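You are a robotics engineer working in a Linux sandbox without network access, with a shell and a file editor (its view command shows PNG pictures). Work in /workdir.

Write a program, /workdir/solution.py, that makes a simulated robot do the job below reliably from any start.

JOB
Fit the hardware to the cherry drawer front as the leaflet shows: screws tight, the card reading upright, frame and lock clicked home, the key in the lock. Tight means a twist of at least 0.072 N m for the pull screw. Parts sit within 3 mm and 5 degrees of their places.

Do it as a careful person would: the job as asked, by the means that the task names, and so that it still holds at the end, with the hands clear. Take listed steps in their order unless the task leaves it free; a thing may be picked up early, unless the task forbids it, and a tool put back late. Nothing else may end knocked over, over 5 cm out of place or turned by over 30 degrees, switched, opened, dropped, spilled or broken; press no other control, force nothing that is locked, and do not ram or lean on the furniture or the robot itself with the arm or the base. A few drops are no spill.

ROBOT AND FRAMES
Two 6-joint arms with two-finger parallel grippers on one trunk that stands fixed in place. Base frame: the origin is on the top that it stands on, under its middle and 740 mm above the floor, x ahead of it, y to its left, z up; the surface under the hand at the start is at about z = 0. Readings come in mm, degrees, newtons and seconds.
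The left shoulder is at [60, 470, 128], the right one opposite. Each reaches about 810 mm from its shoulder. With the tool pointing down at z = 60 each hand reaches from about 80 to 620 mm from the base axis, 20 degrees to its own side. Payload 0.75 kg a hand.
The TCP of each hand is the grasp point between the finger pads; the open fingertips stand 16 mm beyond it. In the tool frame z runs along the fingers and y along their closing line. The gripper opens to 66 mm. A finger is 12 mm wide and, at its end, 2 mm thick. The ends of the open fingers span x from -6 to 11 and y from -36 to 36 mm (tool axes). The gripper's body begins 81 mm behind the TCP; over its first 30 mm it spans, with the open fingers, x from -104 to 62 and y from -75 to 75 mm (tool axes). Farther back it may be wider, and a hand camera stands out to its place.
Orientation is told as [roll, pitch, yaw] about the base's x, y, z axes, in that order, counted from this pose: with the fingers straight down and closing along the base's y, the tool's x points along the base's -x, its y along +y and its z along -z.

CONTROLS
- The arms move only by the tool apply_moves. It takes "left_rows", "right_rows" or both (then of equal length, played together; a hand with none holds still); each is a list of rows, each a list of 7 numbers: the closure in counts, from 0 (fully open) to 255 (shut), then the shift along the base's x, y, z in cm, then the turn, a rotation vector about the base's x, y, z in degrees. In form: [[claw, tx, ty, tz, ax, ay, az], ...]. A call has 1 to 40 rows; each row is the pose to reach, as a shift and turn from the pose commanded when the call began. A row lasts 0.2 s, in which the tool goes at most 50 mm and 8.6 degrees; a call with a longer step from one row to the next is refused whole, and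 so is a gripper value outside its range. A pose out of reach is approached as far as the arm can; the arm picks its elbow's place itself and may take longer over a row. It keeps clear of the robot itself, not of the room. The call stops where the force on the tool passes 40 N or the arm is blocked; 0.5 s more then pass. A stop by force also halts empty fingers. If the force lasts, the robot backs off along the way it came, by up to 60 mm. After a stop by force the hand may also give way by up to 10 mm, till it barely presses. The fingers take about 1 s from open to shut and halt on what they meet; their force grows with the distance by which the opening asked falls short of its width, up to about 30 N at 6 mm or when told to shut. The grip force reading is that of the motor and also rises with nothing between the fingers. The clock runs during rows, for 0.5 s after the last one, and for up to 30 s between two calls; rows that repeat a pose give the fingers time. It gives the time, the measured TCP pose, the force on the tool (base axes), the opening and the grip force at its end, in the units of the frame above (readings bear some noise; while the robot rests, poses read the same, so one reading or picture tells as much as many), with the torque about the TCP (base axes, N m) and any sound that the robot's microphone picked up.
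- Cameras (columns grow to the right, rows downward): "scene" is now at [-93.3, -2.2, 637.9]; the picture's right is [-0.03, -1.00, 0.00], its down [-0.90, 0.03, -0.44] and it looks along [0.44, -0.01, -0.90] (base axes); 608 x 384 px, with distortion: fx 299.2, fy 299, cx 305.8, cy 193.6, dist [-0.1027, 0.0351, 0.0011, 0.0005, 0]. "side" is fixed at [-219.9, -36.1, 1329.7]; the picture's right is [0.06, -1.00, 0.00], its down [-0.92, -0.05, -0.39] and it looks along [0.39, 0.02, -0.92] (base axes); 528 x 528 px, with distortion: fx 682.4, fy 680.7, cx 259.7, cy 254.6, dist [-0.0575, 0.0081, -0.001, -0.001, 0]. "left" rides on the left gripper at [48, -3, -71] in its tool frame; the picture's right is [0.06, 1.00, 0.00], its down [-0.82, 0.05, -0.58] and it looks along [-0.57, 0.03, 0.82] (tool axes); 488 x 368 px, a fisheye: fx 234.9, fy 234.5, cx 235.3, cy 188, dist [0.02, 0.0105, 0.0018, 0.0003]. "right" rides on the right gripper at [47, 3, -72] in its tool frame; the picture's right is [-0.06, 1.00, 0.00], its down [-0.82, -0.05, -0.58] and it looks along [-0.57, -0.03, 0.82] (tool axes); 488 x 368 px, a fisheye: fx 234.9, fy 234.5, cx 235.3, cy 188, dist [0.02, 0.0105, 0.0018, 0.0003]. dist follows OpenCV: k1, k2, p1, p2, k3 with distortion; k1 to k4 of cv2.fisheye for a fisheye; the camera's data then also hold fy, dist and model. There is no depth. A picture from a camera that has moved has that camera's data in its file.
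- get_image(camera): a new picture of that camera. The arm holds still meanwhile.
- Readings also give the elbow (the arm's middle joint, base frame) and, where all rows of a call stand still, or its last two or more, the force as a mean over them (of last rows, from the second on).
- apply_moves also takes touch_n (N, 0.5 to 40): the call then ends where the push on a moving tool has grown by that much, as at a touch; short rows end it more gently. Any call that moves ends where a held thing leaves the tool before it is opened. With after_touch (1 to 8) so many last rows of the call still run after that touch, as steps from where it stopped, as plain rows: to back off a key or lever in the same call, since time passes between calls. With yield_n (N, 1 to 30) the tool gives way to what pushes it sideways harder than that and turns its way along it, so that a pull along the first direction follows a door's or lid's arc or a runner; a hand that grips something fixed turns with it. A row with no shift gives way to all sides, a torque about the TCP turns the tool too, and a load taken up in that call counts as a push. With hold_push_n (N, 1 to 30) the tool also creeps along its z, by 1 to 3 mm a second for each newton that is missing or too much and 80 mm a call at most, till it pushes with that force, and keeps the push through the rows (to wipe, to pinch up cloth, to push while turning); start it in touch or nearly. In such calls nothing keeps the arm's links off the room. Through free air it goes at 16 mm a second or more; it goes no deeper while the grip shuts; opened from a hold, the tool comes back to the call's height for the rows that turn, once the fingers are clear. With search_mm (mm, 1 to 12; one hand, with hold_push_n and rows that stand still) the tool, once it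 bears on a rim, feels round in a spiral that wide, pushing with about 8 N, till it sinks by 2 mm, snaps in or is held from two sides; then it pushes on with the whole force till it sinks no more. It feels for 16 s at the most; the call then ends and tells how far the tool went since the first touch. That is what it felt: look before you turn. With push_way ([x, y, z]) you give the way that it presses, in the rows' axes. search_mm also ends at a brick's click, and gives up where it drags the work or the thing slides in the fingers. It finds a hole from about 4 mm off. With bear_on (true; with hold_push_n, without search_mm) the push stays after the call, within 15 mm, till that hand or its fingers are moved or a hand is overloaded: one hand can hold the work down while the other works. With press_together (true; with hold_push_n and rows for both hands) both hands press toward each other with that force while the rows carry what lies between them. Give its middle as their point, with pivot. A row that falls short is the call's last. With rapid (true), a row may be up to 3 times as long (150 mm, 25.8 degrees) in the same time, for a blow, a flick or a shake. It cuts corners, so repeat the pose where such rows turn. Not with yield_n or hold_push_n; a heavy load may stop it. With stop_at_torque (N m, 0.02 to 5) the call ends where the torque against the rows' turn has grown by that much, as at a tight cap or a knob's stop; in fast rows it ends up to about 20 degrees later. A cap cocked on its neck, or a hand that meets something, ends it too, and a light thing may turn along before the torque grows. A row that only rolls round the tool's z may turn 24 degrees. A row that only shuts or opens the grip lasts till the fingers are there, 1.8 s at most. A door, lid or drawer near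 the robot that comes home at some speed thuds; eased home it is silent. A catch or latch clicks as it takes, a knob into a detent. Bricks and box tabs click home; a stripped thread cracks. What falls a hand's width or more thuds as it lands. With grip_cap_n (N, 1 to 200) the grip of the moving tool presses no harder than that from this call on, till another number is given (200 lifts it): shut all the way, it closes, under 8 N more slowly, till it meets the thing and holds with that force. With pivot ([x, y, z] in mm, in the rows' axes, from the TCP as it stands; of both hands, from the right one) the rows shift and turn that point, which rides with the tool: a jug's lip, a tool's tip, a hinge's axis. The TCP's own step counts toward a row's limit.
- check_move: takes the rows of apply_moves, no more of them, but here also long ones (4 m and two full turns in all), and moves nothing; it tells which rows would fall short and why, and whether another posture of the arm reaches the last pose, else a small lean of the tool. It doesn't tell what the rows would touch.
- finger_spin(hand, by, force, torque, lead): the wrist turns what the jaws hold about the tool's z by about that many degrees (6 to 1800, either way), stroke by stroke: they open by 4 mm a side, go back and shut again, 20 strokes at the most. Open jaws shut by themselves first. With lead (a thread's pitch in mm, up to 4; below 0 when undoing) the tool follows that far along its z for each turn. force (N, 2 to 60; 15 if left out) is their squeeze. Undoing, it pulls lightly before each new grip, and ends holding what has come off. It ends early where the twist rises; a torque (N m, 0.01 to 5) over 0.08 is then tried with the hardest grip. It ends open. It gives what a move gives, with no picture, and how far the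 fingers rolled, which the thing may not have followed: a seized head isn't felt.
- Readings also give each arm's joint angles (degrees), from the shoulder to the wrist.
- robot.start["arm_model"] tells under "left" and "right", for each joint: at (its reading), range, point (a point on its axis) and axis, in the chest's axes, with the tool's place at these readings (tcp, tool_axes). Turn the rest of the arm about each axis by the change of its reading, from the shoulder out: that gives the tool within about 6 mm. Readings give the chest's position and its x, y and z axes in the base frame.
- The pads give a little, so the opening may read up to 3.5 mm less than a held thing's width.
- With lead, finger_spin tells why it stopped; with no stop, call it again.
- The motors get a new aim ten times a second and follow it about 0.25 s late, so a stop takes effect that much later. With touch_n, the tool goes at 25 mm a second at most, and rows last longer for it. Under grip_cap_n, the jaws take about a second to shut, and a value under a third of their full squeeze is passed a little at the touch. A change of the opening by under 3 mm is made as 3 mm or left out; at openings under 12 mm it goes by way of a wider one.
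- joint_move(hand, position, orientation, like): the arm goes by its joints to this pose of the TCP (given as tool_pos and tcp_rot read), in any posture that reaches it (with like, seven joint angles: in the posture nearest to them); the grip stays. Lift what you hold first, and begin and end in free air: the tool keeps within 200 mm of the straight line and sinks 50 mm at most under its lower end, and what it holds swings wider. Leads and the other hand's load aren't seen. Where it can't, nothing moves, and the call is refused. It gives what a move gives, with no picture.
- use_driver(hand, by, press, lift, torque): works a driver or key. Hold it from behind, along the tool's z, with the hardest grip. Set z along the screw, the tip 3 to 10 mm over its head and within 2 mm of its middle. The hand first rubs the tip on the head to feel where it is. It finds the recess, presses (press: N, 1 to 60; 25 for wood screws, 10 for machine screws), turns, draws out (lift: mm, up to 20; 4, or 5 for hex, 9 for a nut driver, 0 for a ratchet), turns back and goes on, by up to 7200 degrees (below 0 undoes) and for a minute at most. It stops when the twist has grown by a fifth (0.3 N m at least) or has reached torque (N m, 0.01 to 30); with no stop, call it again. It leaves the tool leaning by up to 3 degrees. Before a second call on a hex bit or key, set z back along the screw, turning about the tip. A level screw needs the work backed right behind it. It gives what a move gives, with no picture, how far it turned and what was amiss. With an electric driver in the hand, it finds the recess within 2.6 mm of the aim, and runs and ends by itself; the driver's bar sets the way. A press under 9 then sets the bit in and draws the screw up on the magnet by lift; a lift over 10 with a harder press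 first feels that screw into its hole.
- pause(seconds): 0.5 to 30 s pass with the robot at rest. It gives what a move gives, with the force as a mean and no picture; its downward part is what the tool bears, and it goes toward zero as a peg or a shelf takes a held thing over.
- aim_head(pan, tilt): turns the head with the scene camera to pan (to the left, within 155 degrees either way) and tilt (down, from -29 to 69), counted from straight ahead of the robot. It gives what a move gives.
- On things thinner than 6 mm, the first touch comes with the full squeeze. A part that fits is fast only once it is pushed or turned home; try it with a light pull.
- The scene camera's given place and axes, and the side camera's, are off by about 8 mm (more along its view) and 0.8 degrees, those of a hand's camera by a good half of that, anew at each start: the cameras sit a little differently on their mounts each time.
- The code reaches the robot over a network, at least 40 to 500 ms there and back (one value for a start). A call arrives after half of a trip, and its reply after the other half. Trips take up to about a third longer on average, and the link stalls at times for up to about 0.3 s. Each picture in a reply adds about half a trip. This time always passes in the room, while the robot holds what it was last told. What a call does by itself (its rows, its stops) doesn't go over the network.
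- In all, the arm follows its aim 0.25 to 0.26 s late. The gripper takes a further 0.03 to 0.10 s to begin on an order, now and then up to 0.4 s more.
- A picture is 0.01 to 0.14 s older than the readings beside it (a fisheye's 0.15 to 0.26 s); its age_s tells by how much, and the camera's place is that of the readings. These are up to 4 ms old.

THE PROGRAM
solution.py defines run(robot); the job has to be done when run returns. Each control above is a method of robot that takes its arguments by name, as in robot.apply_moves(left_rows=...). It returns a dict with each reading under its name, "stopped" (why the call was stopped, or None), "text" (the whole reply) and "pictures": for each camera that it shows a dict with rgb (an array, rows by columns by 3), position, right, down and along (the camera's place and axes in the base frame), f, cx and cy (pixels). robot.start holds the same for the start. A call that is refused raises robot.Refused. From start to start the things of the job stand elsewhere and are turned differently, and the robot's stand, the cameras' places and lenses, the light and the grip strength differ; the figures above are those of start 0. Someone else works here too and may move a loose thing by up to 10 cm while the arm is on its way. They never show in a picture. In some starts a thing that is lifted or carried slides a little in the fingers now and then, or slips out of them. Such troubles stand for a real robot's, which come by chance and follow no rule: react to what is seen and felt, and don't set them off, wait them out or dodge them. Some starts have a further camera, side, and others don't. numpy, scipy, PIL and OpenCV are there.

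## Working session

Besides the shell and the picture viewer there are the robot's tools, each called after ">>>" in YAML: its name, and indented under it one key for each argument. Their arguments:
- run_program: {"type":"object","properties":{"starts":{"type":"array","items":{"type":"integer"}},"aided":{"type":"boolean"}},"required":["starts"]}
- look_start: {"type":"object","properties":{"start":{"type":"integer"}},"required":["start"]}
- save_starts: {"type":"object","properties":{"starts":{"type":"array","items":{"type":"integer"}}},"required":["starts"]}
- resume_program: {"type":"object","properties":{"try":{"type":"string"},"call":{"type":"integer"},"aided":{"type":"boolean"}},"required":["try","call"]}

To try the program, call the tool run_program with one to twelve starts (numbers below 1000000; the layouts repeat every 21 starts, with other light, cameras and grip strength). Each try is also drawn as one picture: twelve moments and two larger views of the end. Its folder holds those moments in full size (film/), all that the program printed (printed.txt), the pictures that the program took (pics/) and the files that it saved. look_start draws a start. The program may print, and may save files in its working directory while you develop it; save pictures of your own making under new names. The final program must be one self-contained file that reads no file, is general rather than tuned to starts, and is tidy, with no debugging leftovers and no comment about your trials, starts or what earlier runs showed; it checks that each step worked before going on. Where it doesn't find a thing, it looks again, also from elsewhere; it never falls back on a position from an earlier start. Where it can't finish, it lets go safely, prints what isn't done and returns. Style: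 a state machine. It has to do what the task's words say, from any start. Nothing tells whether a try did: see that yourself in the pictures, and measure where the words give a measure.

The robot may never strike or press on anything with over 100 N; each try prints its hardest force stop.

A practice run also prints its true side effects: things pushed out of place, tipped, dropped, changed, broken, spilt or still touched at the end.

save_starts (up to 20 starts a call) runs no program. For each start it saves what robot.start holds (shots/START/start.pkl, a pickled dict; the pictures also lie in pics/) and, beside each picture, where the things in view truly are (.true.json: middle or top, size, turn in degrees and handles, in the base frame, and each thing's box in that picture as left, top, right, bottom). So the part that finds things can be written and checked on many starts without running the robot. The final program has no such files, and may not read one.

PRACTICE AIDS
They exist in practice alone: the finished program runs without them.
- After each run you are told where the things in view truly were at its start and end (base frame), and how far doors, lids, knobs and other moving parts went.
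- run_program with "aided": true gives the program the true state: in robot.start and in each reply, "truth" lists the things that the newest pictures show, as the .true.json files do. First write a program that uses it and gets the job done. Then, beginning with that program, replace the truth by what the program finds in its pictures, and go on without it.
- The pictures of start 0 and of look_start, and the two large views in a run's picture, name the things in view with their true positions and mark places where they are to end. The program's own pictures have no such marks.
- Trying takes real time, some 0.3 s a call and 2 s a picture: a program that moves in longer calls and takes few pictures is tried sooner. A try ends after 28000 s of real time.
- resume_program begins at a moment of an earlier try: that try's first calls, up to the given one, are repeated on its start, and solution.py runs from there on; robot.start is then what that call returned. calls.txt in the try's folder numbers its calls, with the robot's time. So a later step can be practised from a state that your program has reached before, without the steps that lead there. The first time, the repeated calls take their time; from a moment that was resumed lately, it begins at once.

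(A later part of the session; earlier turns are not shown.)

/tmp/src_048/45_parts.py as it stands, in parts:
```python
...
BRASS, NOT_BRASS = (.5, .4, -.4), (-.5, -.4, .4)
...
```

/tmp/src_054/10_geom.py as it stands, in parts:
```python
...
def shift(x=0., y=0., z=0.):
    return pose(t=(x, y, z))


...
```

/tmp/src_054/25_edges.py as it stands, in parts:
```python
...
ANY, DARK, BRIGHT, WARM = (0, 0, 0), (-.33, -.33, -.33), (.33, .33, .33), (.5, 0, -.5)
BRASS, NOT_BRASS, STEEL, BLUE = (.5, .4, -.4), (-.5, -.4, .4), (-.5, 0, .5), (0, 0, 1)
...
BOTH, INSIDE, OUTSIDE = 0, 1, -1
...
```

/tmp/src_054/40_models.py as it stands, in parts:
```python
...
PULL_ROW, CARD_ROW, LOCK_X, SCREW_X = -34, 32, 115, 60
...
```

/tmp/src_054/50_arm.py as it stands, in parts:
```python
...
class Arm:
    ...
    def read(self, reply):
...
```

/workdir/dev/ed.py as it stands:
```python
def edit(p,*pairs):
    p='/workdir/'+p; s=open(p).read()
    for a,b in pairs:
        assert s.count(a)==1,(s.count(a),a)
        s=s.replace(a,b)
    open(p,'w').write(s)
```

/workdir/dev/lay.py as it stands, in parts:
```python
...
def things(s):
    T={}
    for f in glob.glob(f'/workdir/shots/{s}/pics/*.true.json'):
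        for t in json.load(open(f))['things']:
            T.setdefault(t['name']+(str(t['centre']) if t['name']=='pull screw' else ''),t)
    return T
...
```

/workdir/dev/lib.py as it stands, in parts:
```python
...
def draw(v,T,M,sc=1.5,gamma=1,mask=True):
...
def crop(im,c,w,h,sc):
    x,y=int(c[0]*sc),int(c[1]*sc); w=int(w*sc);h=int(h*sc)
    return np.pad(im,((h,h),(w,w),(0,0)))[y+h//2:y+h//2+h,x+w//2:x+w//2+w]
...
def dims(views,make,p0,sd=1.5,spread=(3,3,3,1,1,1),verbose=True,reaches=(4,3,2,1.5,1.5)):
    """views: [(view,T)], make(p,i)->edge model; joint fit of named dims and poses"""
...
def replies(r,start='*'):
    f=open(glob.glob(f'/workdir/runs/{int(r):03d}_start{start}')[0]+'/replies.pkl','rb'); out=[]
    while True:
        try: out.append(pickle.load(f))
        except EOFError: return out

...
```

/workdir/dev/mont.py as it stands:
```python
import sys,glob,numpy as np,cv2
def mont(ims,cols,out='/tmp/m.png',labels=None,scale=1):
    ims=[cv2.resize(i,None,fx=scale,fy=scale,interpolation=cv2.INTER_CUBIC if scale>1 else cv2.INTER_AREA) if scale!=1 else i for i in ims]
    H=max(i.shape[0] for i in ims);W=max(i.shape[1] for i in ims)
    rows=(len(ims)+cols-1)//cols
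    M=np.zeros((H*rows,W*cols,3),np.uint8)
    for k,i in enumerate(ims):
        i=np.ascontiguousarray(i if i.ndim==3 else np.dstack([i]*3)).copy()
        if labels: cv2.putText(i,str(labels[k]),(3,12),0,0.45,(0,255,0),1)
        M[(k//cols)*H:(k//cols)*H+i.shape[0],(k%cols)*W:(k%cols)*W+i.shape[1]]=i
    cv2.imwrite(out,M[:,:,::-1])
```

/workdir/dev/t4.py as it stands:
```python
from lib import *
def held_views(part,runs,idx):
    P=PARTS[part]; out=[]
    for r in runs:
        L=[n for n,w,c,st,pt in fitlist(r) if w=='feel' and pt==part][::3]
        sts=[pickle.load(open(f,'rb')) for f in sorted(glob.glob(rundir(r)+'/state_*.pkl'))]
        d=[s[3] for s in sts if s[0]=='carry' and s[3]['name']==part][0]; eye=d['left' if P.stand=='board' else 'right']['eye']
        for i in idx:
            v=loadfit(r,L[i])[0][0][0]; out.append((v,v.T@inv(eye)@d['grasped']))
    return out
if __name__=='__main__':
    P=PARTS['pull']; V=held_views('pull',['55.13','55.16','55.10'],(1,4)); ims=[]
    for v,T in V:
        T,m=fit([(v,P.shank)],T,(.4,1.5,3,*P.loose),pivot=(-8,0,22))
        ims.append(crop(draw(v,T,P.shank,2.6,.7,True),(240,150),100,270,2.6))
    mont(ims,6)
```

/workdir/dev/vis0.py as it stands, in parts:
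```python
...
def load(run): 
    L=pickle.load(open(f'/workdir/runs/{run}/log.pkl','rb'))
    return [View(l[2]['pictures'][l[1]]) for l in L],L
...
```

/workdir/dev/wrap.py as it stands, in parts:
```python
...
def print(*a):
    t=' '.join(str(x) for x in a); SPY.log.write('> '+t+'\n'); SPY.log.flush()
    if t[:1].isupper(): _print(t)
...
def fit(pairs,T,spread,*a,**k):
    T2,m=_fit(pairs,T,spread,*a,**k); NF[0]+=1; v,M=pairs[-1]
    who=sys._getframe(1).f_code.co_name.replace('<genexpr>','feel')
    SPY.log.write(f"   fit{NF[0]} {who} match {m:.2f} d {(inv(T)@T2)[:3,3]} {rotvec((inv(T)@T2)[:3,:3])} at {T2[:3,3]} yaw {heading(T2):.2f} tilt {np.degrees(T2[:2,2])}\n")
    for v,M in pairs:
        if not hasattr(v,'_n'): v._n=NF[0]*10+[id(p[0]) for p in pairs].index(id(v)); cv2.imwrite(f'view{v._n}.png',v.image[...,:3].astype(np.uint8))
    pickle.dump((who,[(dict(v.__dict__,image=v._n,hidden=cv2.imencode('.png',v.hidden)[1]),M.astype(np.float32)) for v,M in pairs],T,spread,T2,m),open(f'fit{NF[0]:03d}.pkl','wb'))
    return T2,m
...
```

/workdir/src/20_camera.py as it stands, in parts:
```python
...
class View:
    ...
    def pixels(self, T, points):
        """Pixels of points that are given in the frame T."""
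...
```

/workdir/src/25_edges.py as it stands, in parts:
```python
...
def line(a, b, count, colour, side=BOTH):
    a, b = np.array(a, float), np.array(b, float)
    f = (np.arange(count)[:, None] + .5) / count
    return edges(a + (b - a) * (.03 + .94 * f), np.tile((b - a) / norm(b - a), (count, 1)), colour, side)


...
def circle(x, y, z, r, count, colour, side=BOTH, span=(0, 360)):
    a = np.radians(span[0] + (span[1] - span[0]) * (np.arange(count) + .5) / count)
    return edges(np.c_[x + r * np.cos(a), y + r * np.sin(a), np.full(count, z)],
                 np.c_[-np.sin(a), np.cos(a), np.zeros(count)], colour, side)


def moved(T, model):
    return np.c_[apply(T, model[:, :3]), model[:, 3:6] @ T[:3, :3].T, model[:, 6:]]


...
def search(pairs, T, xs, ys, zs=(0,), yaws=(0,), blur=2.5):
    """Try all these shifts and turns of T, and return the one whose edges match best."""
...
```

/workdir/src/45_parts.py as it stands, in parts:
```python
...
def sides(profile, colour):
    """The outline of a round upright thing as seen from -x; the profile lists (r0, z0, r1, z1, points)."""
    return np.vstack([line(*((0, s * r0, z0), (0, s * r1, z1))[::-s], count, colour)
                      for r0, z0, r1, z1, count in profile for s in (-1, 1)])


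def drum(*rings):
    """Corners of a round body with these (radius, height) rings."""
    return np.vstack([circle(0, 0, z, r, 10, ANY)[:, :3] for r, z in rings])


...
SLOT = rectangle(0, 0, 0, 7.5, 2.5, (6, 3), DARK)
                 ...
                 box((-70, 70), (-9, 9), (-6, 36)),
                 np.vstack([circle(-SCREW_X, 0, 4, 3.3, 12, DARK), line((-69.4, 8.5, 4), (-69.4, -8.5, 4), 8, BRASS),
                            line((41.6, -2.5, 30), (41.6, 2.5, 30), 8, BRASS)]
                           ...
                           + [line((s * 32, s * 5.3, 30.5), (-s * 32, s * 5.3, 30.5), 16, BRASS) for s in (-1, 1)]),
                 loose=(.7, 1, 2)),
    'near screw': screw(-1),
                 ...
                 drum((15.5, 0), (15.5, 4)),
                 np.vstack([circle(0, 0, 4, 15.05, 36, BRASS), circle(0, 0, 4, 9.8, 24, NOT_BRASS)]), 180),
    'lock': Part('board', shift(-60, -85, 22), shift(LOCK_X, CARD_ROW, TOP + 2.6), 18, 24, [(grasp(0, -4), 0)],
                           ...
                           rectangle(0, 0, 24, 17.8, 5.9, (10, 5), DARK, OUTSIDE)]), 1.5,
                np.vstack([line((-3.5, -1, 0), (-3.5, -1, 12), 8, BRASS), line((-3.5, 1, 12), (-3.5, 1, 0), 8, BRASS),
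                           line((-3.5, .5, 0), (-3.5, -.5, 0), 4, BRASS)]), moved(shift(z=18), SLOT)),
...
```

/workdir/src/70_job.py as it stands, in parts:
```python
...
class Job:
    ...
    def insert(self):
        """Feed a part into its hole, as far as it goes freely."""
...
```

```bash
cd /workdir && python3 - <<'E'
import sys; sys.path.insert(0,'dev')
from ed import edit
s=open('src/45_parts.py').read()
a=s.index("                 np.vstack([circle(-SCREW_X, 0, 4, 3.3"); b=s.index("                 loose=(.7, 1, 2)")
s=s[:a]+"""                 np.vstack([circle(-SCREW_X, 0, 4, 3.35, 14, DARK), line((-69.7, 8.5, 4), (-69.7, -8.5, 4), 8, BRASS),
                            line((41.3, -2.5, 30), (41.3, 2.5, 30), 6, BRASS), strip(-69, -46, 8.75, 4, BRASS, INSIDE),
                            strip(-32, -18, 5.05, 30.5, BRASS), strip(12, 34, 4.75, 30.5, BRASS)]),
"""+s[b:]
a=s.index("                np.vstack([line((-3.5, -1, 0), (-3.5, -1, 12)"); b=s.index("}\nSTEPS")
s=s[:a]+"""                np.vstack([moved(shift(-3.5), sides([(.7, 3, .7, 14, 8)], BRASS)),
                           line((-3.5, .5, 1.8), (-3.5, -.5, 1.8), 5, BRASS)]), moved(shift(z=18), SLOT)),
"""+s[b:]
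s=s.replace('''def drum(''','''def strip(x0, x1, half, z, colour, side=BOTH):
    """The two long edges of a level strip."""
    return np.vstack([line(*((x0, s * half, z), (x1, s * half, z))[::-s], 10, colour, side) for s in (-1, 1)])


def drum(''',1)
open('src/45_parts.py','w').write(s)
E
cd dev; python3 t3.py pull | cut -c1-110; python3 t3.py ring; python3 t3.py key 55.8 54.0 55.11
```

```text
54.0 old 0.79 m 0.84 0.9 y -0.2±0.5 yaw -0.5±0.4 pitch 1.7 z [ 1.4  0.4 -2.9 -3.  -2.9 -3.  -2.9 -3.1 -2.9]
54.1 old 0.75 m 0.78 0.84 y -0.3±0.3 yaw -0.2±0.3 pitch 0.2 z [ 0.6  0.4 -0.1 -0.3 -1.2 -0.9 -0.7 -1.8 -1.1]
54.15 old 0.73 m 0.67 0.87 y 0.5±0.2 yaw 0.7±0.2 pitch -0.7 z [ 0.6 -0.3 -0.6 -0.7 -0.7 -0.5 -0.6 -0.5 -0.7]
54.2 old 0.76 m 0.87 0.93 y 0.3±0.2 yaw 0.3±0.1 pitch 0.2 z [ 0.5  0.5  0.  -0.6 -0.7 -0.6 -0.6 -0.9 -0.8]
54.4 old 0.71 m 0.81 0.85 y -0.1±0.1 yaw -0.5±0.1 pitch -1.1 z [ 0.7  0.7  0.8 -0.2 -0.2 -0.4  0.3 -0.4  0.4]
54.9 old 0.67 m 0.85 0.89 y 0.3±0.3 yaw 0.0±0.4 pitch 2.4 z [ 0.5  0.2 -5.6 -2.4 -5.9 -5.8 -6.  -5.5]
55.10 old 0.71 m 0.86 0.89 y 0.7±0.2 yaw 0.4±0.1 pitch 0.3 z [ 0.5  0.4  0.  -0.2 -0.1 -0.2  0.   0.2  0.2]
55.11 old 0.68 m 0.73 0.86 y 0.3±0.2 yaw 0.2±0.3 pitch -0.0 z [ 0.1  0.2 -0.8 -1.  -1.3 -1.3 -1.4 -1.5 -1.3]
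55.12 old 0.74 m 0.84 0.88 y 0.2±0.6 yaw 0.5±0.5 pitch -0.5 z [ 1.2  0.1 -0.2 -0.3 -0.3 -0.3 -0.3 -0.4 -0.2]
55.13 old 0.69 m 0.84 0.91 y 0.5±0.5 yaw -0.1±0.4 pitch 0.7 z [ 1.7  0.2 -0.  -0.2 -0.2 -0.1]
55.14 old 0.80 m 0.32 0.83 y 0.1±0.2 yaw 0.3±0.2 pitch 0.2 z [ 1.   0.7 -1.1 -0.5 -1.3 -0.5 -0.4 -0.5 -4.4]
55.16 old 0.80 m 0.87 0.93 y 0.7±0.2 yaw 0.4±0.1 pitch 0.6 z [ 0.5  0.4  0.4 -0.1 -0.4 -0.5 -0.2 -0.2 -0.8]
55.17 old 0.76 m 0.81 0.89 y -0.4±0.3 yaw -0.6±0.2 pitch 1.8 z [ 0.4  0.4 -5.4 -5.5 -5.4 -1.8 -5.3 -5.4 -5.4]
55.3 old 0.73 m 0.26 0.87 y 0.1±0.3 yaw 0.1±0.5 pitch 0.7 z [ 0.4  0.5  0.1 -0.2 -0.3 -0.4 -1.1  0.4]
55.5 old 0.78 m 0.22 0.83 y 0.1±0.4 yaw 0.4±0.2 pitch 0.4 z [ 0.5  0.3  0.6 -0.6 -0.8 -0.5 -0.8 -0.9 -0.7]
55.6 old 0.79 m 0.82 0.86 y -0.4±0.1 yaw -0.5±0.2 pitch 0.1 z [ 0.5  0.4  1.3 -0.5 -0.3 -0.3 -0.3 -0.3 -0.3]
55.7 old 0.69 m 0.79 0.94 y 0.2±0.1 yaw 0.3±0.1 pitch 0.4 z [ 0.4  0.2  1.3 -0.1 -0.1 -0.  -0.  -0.  -0. ]
55.8 old 0.71 m 0.24 0.76 y 0.3±0.6 yaw 0.2±0.5 pitch -0.3 z [ 0.1  0.  -0.6 -0.8 -0.9 -0.8 -0.3  0.1 -2.3]
54.0 old 0.76 m 0.67 0.75 y 0.1±0.2 yaw 0.0±0.0 pitch -0.1 z [-0.5 -0.1  0.1  0.1  0.2 -0.2 -0.   0.2]
54.2 old 0.67 m 0.45 0.55 y -0.3±0.4 yaw -0.0±0.0 pitch -0.1 z [ 0.7  0.1 -1.1 -0.  -1.4 -0.9  1.   0.8  1. ]
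54.4 old 0.70 m 0.54 0.64 y -0.1±0.1 yaw -0.0±0.0 pitch -0.2 z [-3.7 -0.7 -1.3 -1.5 -1.3 -1.5 -1.3]
54.9 old 0.64 m 0.67 0.74 y 0.0±0.2 yaw -0.0±0.0 pitch -0.3 z [-1.2  0.7 -0.6 -1.8 -1.7  1.1 -1.6 -1.7 -1.5]
55.10 old 0.68 m 0.59 0.69 y -0.0±0.2 yaw 0.0±0.0 pitch -0.2 z [-1.  -1.1 -0.6 -1.3 -1.  -1.1  1.5 -1.  -1.3]
55.11 old 0.54 m 0.0 0.52 y 0.0±0.3 yaw -0.0±0.0 pitch -0.1 z [ 0.2 -0.7 -1.7 -1.2 -2.   1.4 -2.2 -1.6  0. ]
55.14 old 0.76 m 0.12 0.65 y 0.1±0.1 yaw 0.0±0.0 pitch -0.1 z [-0.7 -0.5  0.1 -0.2 -0.6 -0.8 -0.3 -0.3  2. ]
55.17 old 0.81 m 0.71 0.78 y 0.0±0.2 yaw 0.0±0.0 pitch -0.2 z [-0.5 -0.8 -0.6 -0.3 -0.6 -0.5 -0.6 -0.8 -0.5]
55.8 old 0.67 m 0.0 0.48 y -0.1±0.2 yaw -0.0±0.0 pitch -0.1 z [ 0.7  0.  -1.2 -2.6  0.7 -0.8 -0.2  0. ]
55.8 old 0.27 m 0.71 0.97 y -0.3±0.0 yaw -0.0±0.0 pitch -0.1 z [-0.7  0.7  0.9  1.3  1.2  0.8  1.  -1.3  0.7]
54.0 old 0.40 m 0.0 0.7 y 0.2±0.1 yaw -0.0±0.0 pitch 0.0 z [ 0.2  0.1 -0.1 -2.3 -1.5 -1.3  3.2  0.   0. ]
55.11 old 0.29 m 0.67 0.94 y -0.2±0.2 yaw 0.0±0.0 pitch 0.0 z [-2.8 -0.1 -0.7 -0.7 -1.2 -3.  -3.2 -0.5  2.7]
```

```bash
cd /workdir && cat > dev/t6.py <<'E'
from t4 import *
V=held_views('ring',['54.0','54.2','54.4','54.9','55.10','55.11','55.14','55.17','55.8'],(1,2,4))
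def make(p,i): return np.vstack([circle(0,0,p['h'],p['R'],36,BRASS,INSIDE),circle(0,0,p['l'],p['R'],36,BRASS,OUTSIDE),circle(0,0,p['h'],p['r'],24,NOT_BRASS,OUTSIDE),circle(0,0,p['l'],p['r'],24,NOT_BRASS,INSIDE)])
P,Ts=dims(V,make,dict(R=15.1,r=9.8,h=4,l=0),spread=(.15,.5,.3,.3,.3,.1),reaches=(3,2,1.5))
M=make(P,0); o=[]
for v,T in V:
    U,m=fit([(v,M)],T,(.4,1.5,3,.7,.7,2),pivot=(0,0,6)); o.append([m,*(inv(T)@U)[:3,3]])
print(np.array(o).T)
mont([crop(draw(v,T,M,3,.7,True),v.pixels(T,[(0,0,2)])[0],110,100,3) for (v,_),T in list(zip(V,Ts))[9:18:2]],5)
E
cd dev; python3 t6.py
```

```text
{'R': '15.11±0.03', 'r': '9.73±0.02', 'h': '3.94±0.17', 'l': '1.34±0.18'} med 0.29
[[ 0.84  0.73  0.67  0.63  0.75  0.85  0.77  0.73  0.84  0.68  0.67  0.9   0.8   0.7   0.8   0.82  0.68  0.78  0.71  0.71  0.8   0.9   0.82  0.81  0.67  0.56  0.71]
 [ 0.17  0.15 -0.1  -0.04 -0.06 -0.05 -0.1  -0.12 -0.17 -0.43 -0.3  -0.2  -0.12  0.02  0.01 -0.03 -0.13 -0.09  0.19  0.12  0.21  0.16  0.19  0.31  0.14 -0.28  0.19]
 [ 0.13  0.05  0.45 -0.07 -0.02 -0.18 -0.12 -0.02  0.04 -0.    0.    0.05 -0.14 -0.1   0.03  0.13  0.36 -0.03 -0.17 -0.13  0.17  0.15 -0.04  0.06 -0.46 -0.06 -0.18]
 [ 2.16  0.61  2.9   0.01 -0.72  1.23 -0.64 -0.99  1.12  1.11 -0.54  1.01  1.19 -0.46  1.29 -0.82 -1.31  0.96  1.55  0.16  1.84  1.33 -0.28  1.41 -0.09 -0.45  1.05]]
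```

View /tmp/m.png

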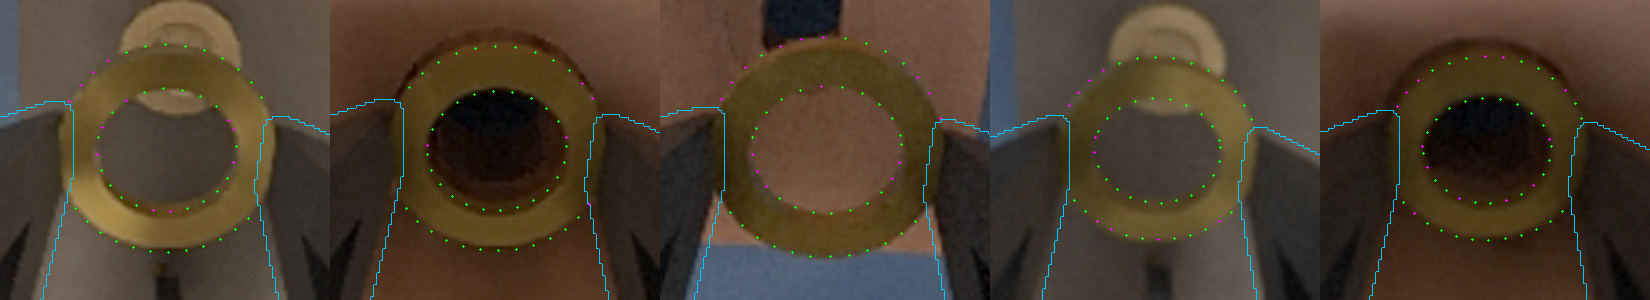

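```bash
cd /workdir && python3 - <<'E'
import sys; sys.path.insert(0,'dev')
from ed import edit
edit('src/45_parts.py',("""                 np.vstack([circle(0, 0, 4, 15.05, 36, BRASS), circle(0, 0, 4, 9.8, 24, NOT_BRASS)]), 180),""",
"""                 np.vstack([circle(0, 0, 4, 15.1, 36, BRASS, INSIDE), circle(0, 0, 1.3, 15.1, 36, BRASS, OUTSIDE),
                            circle(0, 0, 4, 9.75, 24, NOT_BRASS, OUTSIDE), circle(0, 0, 1.3, 9.75, 24, NOT_BRASS, INSIDE)]),
                 180),"""))
E
cat dev/slide.py; python3 dev/slide.py 55 | cut -c1-220 | head -70
```

```text
"""slide.py run [start] : truth z of held things less TCP z"""
from lib import *
r=int(sys.argv[1])
for d in sorted(glob.glob(f"/workdir/runs/{r:03d}_start{sys.argv[2] if len(sys.argv)>2 else '*'}")):
    s=d.split('start')[1]; arm={}; seq={}
    for n,k,kw,o in replies(r,s):
        for h in('left','right'):
            if h+'_tool_pos' in o: arm[h]=(np.array(o[h+'_tool_pos']),o[h+'_grip_width'],o[h+'_grasp_force'])
        if k!='get_image' or kw['camera'] not in arm: continue
        p,w,g=arm[kw['camera']]
        if g<4: continue
        c=[t for t in o.get('truth') or [] if 'yaw' in t and not any(x in t['name'] for x in('front','board','block'))]
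        if not c: continue
        t=min(c,key=lambda t:norm(np.array(t['centre'])-p+(0,0,15)))
        if norm(np.array(t['centre'])-p)<70: seq.setdefault(t['name'],[]).append(f"{n}:{t['centre'][2]-p[2]:.0f}/{t['tilt']}")
    for k,v in seq.items(): print(s,k,' '.join(v[:9]))
10 pull backplate 38:-16/2 40:-16/3 42:-17/1 44:-17/0 48:-17/0 52:-17/1 56:-17/1 60:-17/1 62:-17/0
10 drawer pull 80:-20/1 82:-20/2 84:-21/2 86:-21/2 90:-22/1 94:-21/1 97:-21/1 99:-21/2 101:-21/3
10 pull screw 121:-16/3 123:-16/3 125:-16/6 127:-17/2 131:-16/1 135:-16/1 137:-16/1 139:-16/1 162:-16/4
10 electric cross screwdriver 202:-9/0 205:-8/1 207:-8/1 232:-8/0 234:-9/0 261:-8/1 263:-9/1 267:-9/0 269:-9/0
10 label card 294:-13/2 296:-13/2 300:-12/1 308:-12/2
10 card frame 340:-19/2 342:-19/2 344:-21/2 346:-21/1 350:-21/0 354:-20/0 358:-20/0 360:-21/1 362:-20/0
10 lock ring 382:-16/1 384:-16/1 386:-17/1 388:-17/0 392:-18/0 396:-18/0 400:-18/0 403:-17/1 405:-18/0
10 drawer lock 438:-19/1 440:-20/1 442:-19/2 444:-21/1 448:-20/0 452:-20/0 456:-21/0 458:-20/0 460:-20/1
10 drawer key 494:-23/1 496:-24/2 498:-18/2 500:-20/0 504:-19/0 506:-19/0 508:-19/0 510:-19/1 512:-19/1
11 pull backplate 45:-13/2 47:-14/2 49:-12/0 51:-12/1 55:-12/0 57:-12/0
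11 drawer pull 80:-19/2 82:-19/3 84:-17/0 86:-17/1 90:-18/1 92:-17/1 94:-18/1 97:-18/0 99:-18/0
11 pull screw 126:-17/2 128:-17/2 130:-15/1 132:-15/0 136:-15/0 140:-16/0 143:-15/0 145:-15/1 147:-15/1
11 electric cross screwdriver 230:-9/0 233:-6/2 235:-7/1 262:-7/1 264:-7/0 295:-7/1 297:-9/1 302:-9/1 305:-9/1
11 label card 331:-14/1 355:-10/1 417:-17/0
11 card frame 378:-17/2 380:-16/3 382:-16/1 384:-16/0 388:-16/1 390:-16/1 393:-16/1 397:-16/1 401:-16/1
11 lock ring 437:-15/2 439:-14/2 441:-14/0 443:-14/0 447:-14/0 451:-14/0 455:-14/0 457:-14/0
11 drawer lock 477:-17/2 479:-16/2 481:-16/1 483:-16/0 487:-16/1 490:-16/1 492:-16/1 494:-16/1 496:-16/1
11 drawer key 526:-18/2 528:-18/2 530:-18/0 532:-18/1 536:-18/1 540:-18/1 542:-18/1 544:-18/1 546:-18/1
12 pull backplate 41:-14/2 43:-14/3 45:-13/0 47:-13/1 51:-13/0 55:-13/1 59:-13/1 63:-13/1 66:-13/1
12 drawer pull 92:-18/2 94:-18/3 96:-17/0 98:-17/1 102:-17/0 104:-17/1 107:-17/1 109:-17/1 113:-17/1
12 pull screw 215:-18/2 217:-17/3 219:-18/3 221:-17/3 225:-17/1 229:-17/1 231:-17/1 233:-17/1 235:-17/0
12 electric cross screwdriver 322:-10/0 325:-9/1 327:-9/0 357:-9/1 359:-9/0 395:-9/1
13 pull backplate 42:-14/2 44:-15/3 46:-19/5 48:-18/1 52:-17/1 56:-18/1 58:-18/0
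13 drawer pull 79:-19/1 81:-19/2 83:-22/1 85:-22/2 89:-22/1 91:-22/1 93:-20/1
14 pull backplate 40:-14/1 42:-15/2 44:-13/2 46:-14/0 50:-13/0 54:-13/0 58:-13/0 60:-13/0 62:-13/0
14 drawer pull 98:-18/2 100:-18/2 102:-16/2 104:-17/1 108:-17/1 112:-17/1 116:-17/1 118:-16/1
14 pull screw 137:-17/1 139:-17/2 141:-20/1 143:-19/3 147:-19/3 149:-19/1 153:-19/1 156:-19/1 158:-20/2
14 electric cross screwdriver 235:-10/1 238:-12/1 240:-12/0 267:-13/0 269:-11/1 295:-12/1 297:-10/2 302:-10/2 307:-10/2
14 label card 334:-14/1 336:-14/1 338:-17/1 340:-16/0 344:-17/1 347:-17/1 351:-16/1 355:-17/1 359:-17/1
14 card frame 395:-17/2 397:-17/3 399:-15/2 401:-16/0 405:-16/1 407:-16/1 409:-16/1 411:-16/1
14 lock ring 441:-15/2 443:-15/2 445:-14/0 447:-14/0 451:-14/1 455:-14/0 457:-14/1 459:-14/0
14 drawer lock 478:-18/2 480:-17/2 482:-16/0 484:-14/1 488:-16/1 492:-17/1 496:-16/1 500:-16/1 504:-16/1
14 drawer key 546:-17/1 548:-18/2 550:-20/2 552:-21/1 556:-20/1 560:-20/0 564:-21/0 568:-20/0 572:-20/0
16 pull backplate 43:-16/2 45:-16/3 47:-16/3 49:-18/0 53:-18/0 57:-17/0 61:-18/0 63:-18/0 67:-18/1
16 drawer pull 95:-21/1 97:-20/2 99:-22/3 101:-23/1 105:-23/1 109:-23/1 113:-22/1 117:-22/1 121:-23/1
16 pull screw 145:-15/4 147:-15/4 149:-17/6 151:-17/2 155:-17/0 159:-17/0 163:-17/1 167:-17/1 169:-17/1
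16 electric cross screwdriver 249:-10/1 252:-10/1 254:-9/1 281:-10/1 283:-8/1 311:-10/3
17 pull backplate 42:-14/1 44:-15/2 46:-14/2 48:-16/0 52:-15/1 56:-16/1 58:-15/1
17 drawer pull 78:-19/1 80:-19/1 82:-25/1 84:-24/3 88:-24/2 90:-24/2 94:-24/2 96:-24/1 100:-24/2
17 pull screw 148:-16/2 150:-16/3 152:-14/3 154:-15/0 158:-14/1 162:-14/1 164:-15/1 166:-15/1 186:-18/3
17 electric cross screwdriver 255:-12/1 258:-9/1 260:-8/0 283:-10/1 285:-9/1 309:-15/0 311:-21/1 316:-21/0 320:-21/0
17 label card 343:-14/1 345:-13/2 347:-11/2 349:-12/2 353:-11/1 355:-12/2 359:-11/1 362:-11/1 364:-12/1
17 card frame 394:-18/2 396:-17/3
17 lock ring 415:-14/2 417:-15/2 419:-15/1 421:-15/1 425:-16/1 429:-15/1 431:-16/1 435:-16/1 437:-16/1
17 drawer lock 460:-17/2 462:-17/2 464:-19/2 466:-18/1 470:-18/5 474:-18/5 478:-18/5 480:-18/5 482:-18/8
17 drawer key 518:-22/2 520:-22/2 522:-20/2 524:-20/1 528:-20/1 532:-20/1 536:-20/1 538:-20/1 540:-20/1
3 pull backplate 38:-14/2 40:-15/2 42:-14/0 44:-14/0 48:-15/0 52:-15/1 56:-15/1 60:-15/1 62:-15/1
3 drawer pull 80:-18/1 82:-18/2 84:-19/1 86:-19/3 90:-18/2 92:-18/2 94:-19/0
3 pull screw 117:-14/3 119:-15/3 121:-13/4 123:-13/1 127:-12/0 129:-12/0 131:-12/6 133:-12/5 135:-12/5
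3 electric cross screwdriver 235:-9/1 238:-11/3 240:-11/1 268:-11/5
5 pull backplate 48:-13/2 50:-13/2 52:-13/1 54:-13/0 58:-13/0 62:-13/1 66:-13/0 70:-13/1 72:-13/1
5 drawer pull 98:-17/2 100:-18/3 102:-18/0 104:-18/1 108:-18/1 111:-18/1 113:-18/1 115:-17/0
5 pull screw 135:-17/1 137:-16/2 139:-18/3 141:-17/1 144:-17/3 146:-17/1 150:-17/1 154:-18/1 158:-18/1
5 electric cross screwdriver 238:-10/0 241:-12/2 243:-11/0 268:-11/1 270:-12/0 301:-12/3
6 pull backplate 43:-15/2 45:-14/2 47:-13/2 49:-13/1 53:-13/0 57:-13/0 59:-13/0 63:-13/0 65:-13/1
6 drawer pull 102:-18/1 104:-18/2 106:-17/2 108:-17/1 112:-17/1 114:-18/1 118:-18/1 122:-17/1 126:-18/1
6 pull screw 169:-16/3 171:-16/4 173:-16/6 175:-16/2 179:-16/1 181:-16/1 183:-16/2 207:-15/2 209:-16/2
6 electric cross screwdriver 241:-9/1 244:-9/2 246:-9/1 273:-9/1 275:-8/0 308:-9/3
7 pull backplate 43:-15/2 45:-15/3 47:-12/2 49:-13/0 52:-12/1 54:-12/0 56:-12/0 60:-12/0 64:-13/0
7 drawer pull 103:-18/2 105:-18/3 107:-17/2 109:-15/2 113:-16/1 115:-14/1 119:-16/1 123:-16/1 127:-16/1
7 pull screw 153:-16/1 155:-17/2 157:-17/3 159:-18/3 163:-18/2 165:-18/0 169:-18/0 173:-17/0 177:-17/0
7 electric cross screwdriver 274:-11/1 277:-11/2 279:-11/1 309:-10/1 311:-10/1 352:-11/2
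8 pull backplate 41:-14/2 43:-13/2 45:-11/1 47:-12/0 51:-11/0 53:-12/0 57:-12/0 61:-12/0 65:-11/0
8 drawer pull 98:-18/2 100:-18/3 102:-16/2 104:-16/1 108:-15/1 112:-16/1 114:-15/2 116:-15/4
8 pull screw 143:-16/1 145:-16/1 147:-16/2 149:-15/4 153:-16/3 155:-16/1 159:-15/1 163:-16/1 167:-16/1
8 electric cross screwdriver 256:-12/0 259:-12/1 261:-11/0 298:-14/1 300:-14/1 325:-14/1 327:-14/0 332:-14/0 334:-14/1
8 label card 359:-14/2 361:-14/2 363:-16/3 365:-15/1 369:-16/0 371:-15/0 373:-15/1 375:-15/1 379:-15/0
8 card frame 402:-17/2 404:-16/3 406:-15/1 408:-15/2 412:-15/0 415:-15/0 417:-15/0 419:-15/0 421:-16/0
8 lock ring 450:-14/2 452:-14/2 454:-14/0 456:-13/0 460:-13/0 462:-13/0 464:-13/1
8 drawer lock 486:-16/1 488:-16/2 490:-15/0 492:-16/1 496:-16/0 498:-16/0 500:-16/1 502:-16/1 504:-16/1
```

```bash
cd /workdir && cat > dev/lies.py <<'E'
"""lies.py run regex : last 'lies' of each part, and number of calls spent per state"""
import sys,glob,re,collections
for d in sorted(glob.glob(f'/workdir/runs/{int(sys.argv[1]):03d}_start*')):
    out=[]; last=0; pst=None
    for l in open(d+'/log.txt'):
        m=re.match(r'=== (\S+) (.*) after call (\d+)',l)
        if m:
            n=int(m[3])
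            if pst and pst[0] in('lay','insert') and re.search(sys.argv[2],pst[1]): out.append(f'{pst[1].split()[0]}#{n-last}')
            pst=(m[1],m[2]); last=n
        if 'lies' in l and re.search(sys.argv[2],pst[1]) and pst[0]=='check':
            v=[float(x) for x in re.findall(r'-?\d+\.\d*(?:e-\d+)?',l)]; out.append('(%.1f %.1f %.1f t%.1f %.1f y%.1f m%.2f)'%tuple(v[:7]))
    if out: print(d.split('start')[1],' '.join(out))
E
python3 dev/lies.py 55 'plate|pull|screw'; python3 dev/lies.py 55 'card|frame|ring|lock|key'
```

```text
10 plate#18 (-0.2 0.2 0.3 t-0.1 -0.4 y-0.2 m0.99) pull#15 (-0.1 1.2 -2.1 t0.1 -0.1 y0.9 m0.82) near#12 (-0.3 -0.4 -0.1 t-0.0 0.0 y0.0 m0.79) far#16 (-1.6 0.3 -0.3 t-0.0 0.0 y0.0 m0.68)
11 plate#6 (0.2 -0.5 0.8 t-0.1 -0.2 y-0.2 m0.95) pull#17 (0.1 0.5 -3.8 t-0.1 -0.1 y0.2 m0.63) near#17 (-0.1 0.3 0.3 t-0.0 0.0 y-0.0 m0.84) far#32 (0.0 -0.3 -0.7 t-0.0 0.0 y0.0 m0.84)
12 plate#27 (0.3 -0.1 0.8 t0.0 -0.3 y0.1 m1.00) pull#96 (-0.0 0.1 -3.5 t-0.0 0.0 y-0.4 m0.79) near#14 (-0.9 -0.8 0.0 t0.1 -0.0 y-0.0 m0.73) far#40 (-0.6 0.1 -0.6 t-0.0 0.0 y0.0 m0.92)
13 plate#10 (0.3 0.2 0.3 t-0.0 -0.4 y0.1 m1.00)
14 plate#32 (-0.1 0.5 0.5 t0.0 -0.3 y0.3 m0.99) pull#14 (-0.1 0.2 -3.4 t0.1 -0.1 y-0.2 m0.79) near#27 (-0.8 -0.5 -0.8 t0.0 -0.0 y0.0 m0.66) far#22 (0.3 -0.3 -1.5 t0.0 0.0 y0.0 m0.76)
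16 plate#25 (0.2 0.0 0.6 t-0.0 -0.3 y0.3 m1.00) pull#22 (-0.1 1.5 -3.4 t-0.1 -0.0 y0.9 m0.86) near#28 (-0.2 -0.1 -0.5 t-0.0 -0.0 y0.0 m0.87) far#28 (-1.0 0.7 -0.3 t-0.0 0.0 y0.0 m0.50)
17 plate#10 (-0.3 0.4 0.6 t-0.0 -0.2 y-0.0 m1.00) pull#40 (0.3 -0.0 1.3 t-0.1 -0.2 y-0.3 m0.79) near#12 (-0.2 -0.3 -0.6 t-0.0 -0.0 y0.0 m0.63) far#43 (-0.5 0.2 -0.4 t0.0 0.0 y0.0 m0.87)
3 plate#18 (0.2 -0.0 0.5 t0.0 -0.3 y-0.0 m1.00) pull#8 (0.4 -0.1 -3.1 t0.0 -0.1 y-0.1 m0.81) near#12 (0.1 0.2 -1.4 t0.0 0.0 y-0.0 m0.58) far#52 (-0.0 0.1 -0.7 t-0.0 0.0 y-0.0 m0.74)
5 plate#18 (0.2 -0.2 0.7 t-0.0 -0.3 y0.2 m0.99) pull#11 (0.9 0.8 2.6 t-0.1 -0.4 y0.4 m0.74) near#30 (0.5 0.0 -1.5 t-0.0 0.1 y0.0 m0.71) far#20 (-0.4 0.0 -0.3 t-0.0 -0.0 y0.0 m0.79)
6 plate#30 (0.2 0.1 0.6 t-0.0 -0.3 y0.0 m1.00) pull#40 (0.9 0.5 2.7 t-0.0 -0.4 y0.1 m0.67) near#8 (-0.7 -0.1 0.3 t-0.0 -0.0 y-0.0 m0.84) far#10 (-0.2 -0.0 -0.8 t-0.0 -0.0 y0.0 m0.74)
7 plate#31 (0.3 0.0 0.4 t-0.1 -0.4 y0.0 m0.97) pull#22 (0.5 -0.1 2.4 t0.1 -0.3 y-0.3 m0.61) near#33 (-0.9 -0.3 -1.5 t0.0 -0.0 y0.0 m0.71) far#39 (-0.5 0.0 -0.2 t0.0 0.0 y-0.0 m0.87)
8 plate#31 (0.2 0.1 0.8 t-0.0 -0.2 y0.1 m0.99) pull#12 (-0.2 1.2 -3.1 t0.1 -0.1 y0.8 m0.77) near#24 (-0.2 -0.3 -0.3 t0.0 0.0 y0.0 m0.87) far#35 (0.0 0.6 -0.6 t-0.0 -0.0 y-0.0 m0.71)
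10 card#18 (-0.4 -0.1 -0.7 t0.1 -0.0 y-0.5 m1.00) frame#16 (0.6 -0.1 0.2 t-0.0 -0.2 y0.0 m1.00) ring#29 (-0.0 0.4 -0.2 t0.0 0.1 y0.0 m0.97) lock#20 (0.2 0.0 -0.8 t-0.0 0.0 y0.4 m0.88) key#18 (1.2 0.7 -1.0 t-0.0 0.0 y-0.2 m1.00)
11 card#18 (0.3 -0.1 -0.2 t0.0 -0.3 y0.1 m1.00) frame#33 (-0.3 -0.1 0.4 t-0.0 -0.1 y0.0 m1.00) ring#14 (0.5 0.1 -1.4 t-0.1 0.0 y0.0 m0.58) lock#13 (0.2 0.1 -0.6 t-0.0 0.0 y-0.2 m0.81) key#20 (1.0 1.1 -1.8 t-0.0 0.0 y0.1 m1.00)
14 card#29 (0.7 0.4 0.3 t0.0 -0.1 y-0.1 m1.00) frame#10 (-0.1 -0.2 0.3 t-0.1 -0.1 y0.3 m1.00) ring#12 (0.7 -0.3 -1.0 t0.0 0.1 y0.0 m0.97) lock#26 (0.2 -0.2 -0.0 t-0.0 0.0 y-0.7 m0.92) key#40 (1.6 -0.9 -1.0 t0.3 0.0 y-0.4 m1.00)
17 card#22 (1.4 0.1 1.1 t0.0 -0.2 y0.1 m1.00) ring#16 (0.4 -0.1 0.1 t0.0 -0.0 y0.0 m1.00) lock#22 (0.1 -0.6 -0.5 t0.0 0.1 y0.3 m0.97) key#20 (0.6 -0.5 -0.8 t0.0 0.0 y-0.9 m1.00)
8 card#16 (-0.9 0.1 -0.7 t0.0 -0.0 y-0.0 m0.98) frame#13 (0.3 -0.1 0.1 t0.0 -0.0 y0.0 m0.96) ring#8 (0.2 0.1 -0.7 t0.1 -0.0 y0.0 m0.82) lock#12 (0.1 -0.3 -0.8 t0.0 0.0 y-0.3 m1.00) key#42 (1.8 1.3 0.9 t-0.0 0.0 y-0.1 m0.20)
```

```bash
cd /workdir && python3 - <<'E'
import sys; sys.path.insert(0,'dev')
from lib import *
names=set()
for r in (54,55):
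  for d in sorted(glob.glob(f'runs/0{r}_start*')):
    s=d.split('start')[1]; first={}; far={}
    if os.path.exists(f'shots/{s}/start.pkl'):
        for f in glob.glob(f'shots/{s}/pics/*.true.json'):
            import json; j=json.load(open(f)); j=j if isinstance(j,list) else j.get('things') or list(j.values())[0]
            for t in j:
                if isinstance(t,dict) and 'centre' in t: first.setdefault(t['name'],np.array(t['centre']))
    for n,k,kw,o in replies(r,s):
        for t in o.get('truth') or []:
            nm=t['name']; names.add(nm)
            if any(x in nm for x in('board','block','rest','leaflet','mat')) or nm=='cross screwdriver' or (n<12 and 'screw' not in nm):
                c=np.array(t['centre']); first.setdefault(nm,c); e=norm(c-first[nm])
                if e>8 and nm not in far: far[nm]=(n,round(e))
    if far: print(r,s,far)
print(names)
E
```

```text
54 4 {'cross screwdriver': (301, 14), 'tool block': (301, 26)}
{'cherry drawer front', 'electric cross screwdriver', 'tool block', 'cross screwdriver', 'card frame', 'drawer pull', 'drawer key', 'label card', 'pull screw', 'drawer lock', 'pull backplate', 'card rest', 'way bar (green end pushed in: it drives in; red: o', 'screw block', 'drawer front leaflet', 'hardware board', 'lock ring', 'electric cross screwdriver shaft'}
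```

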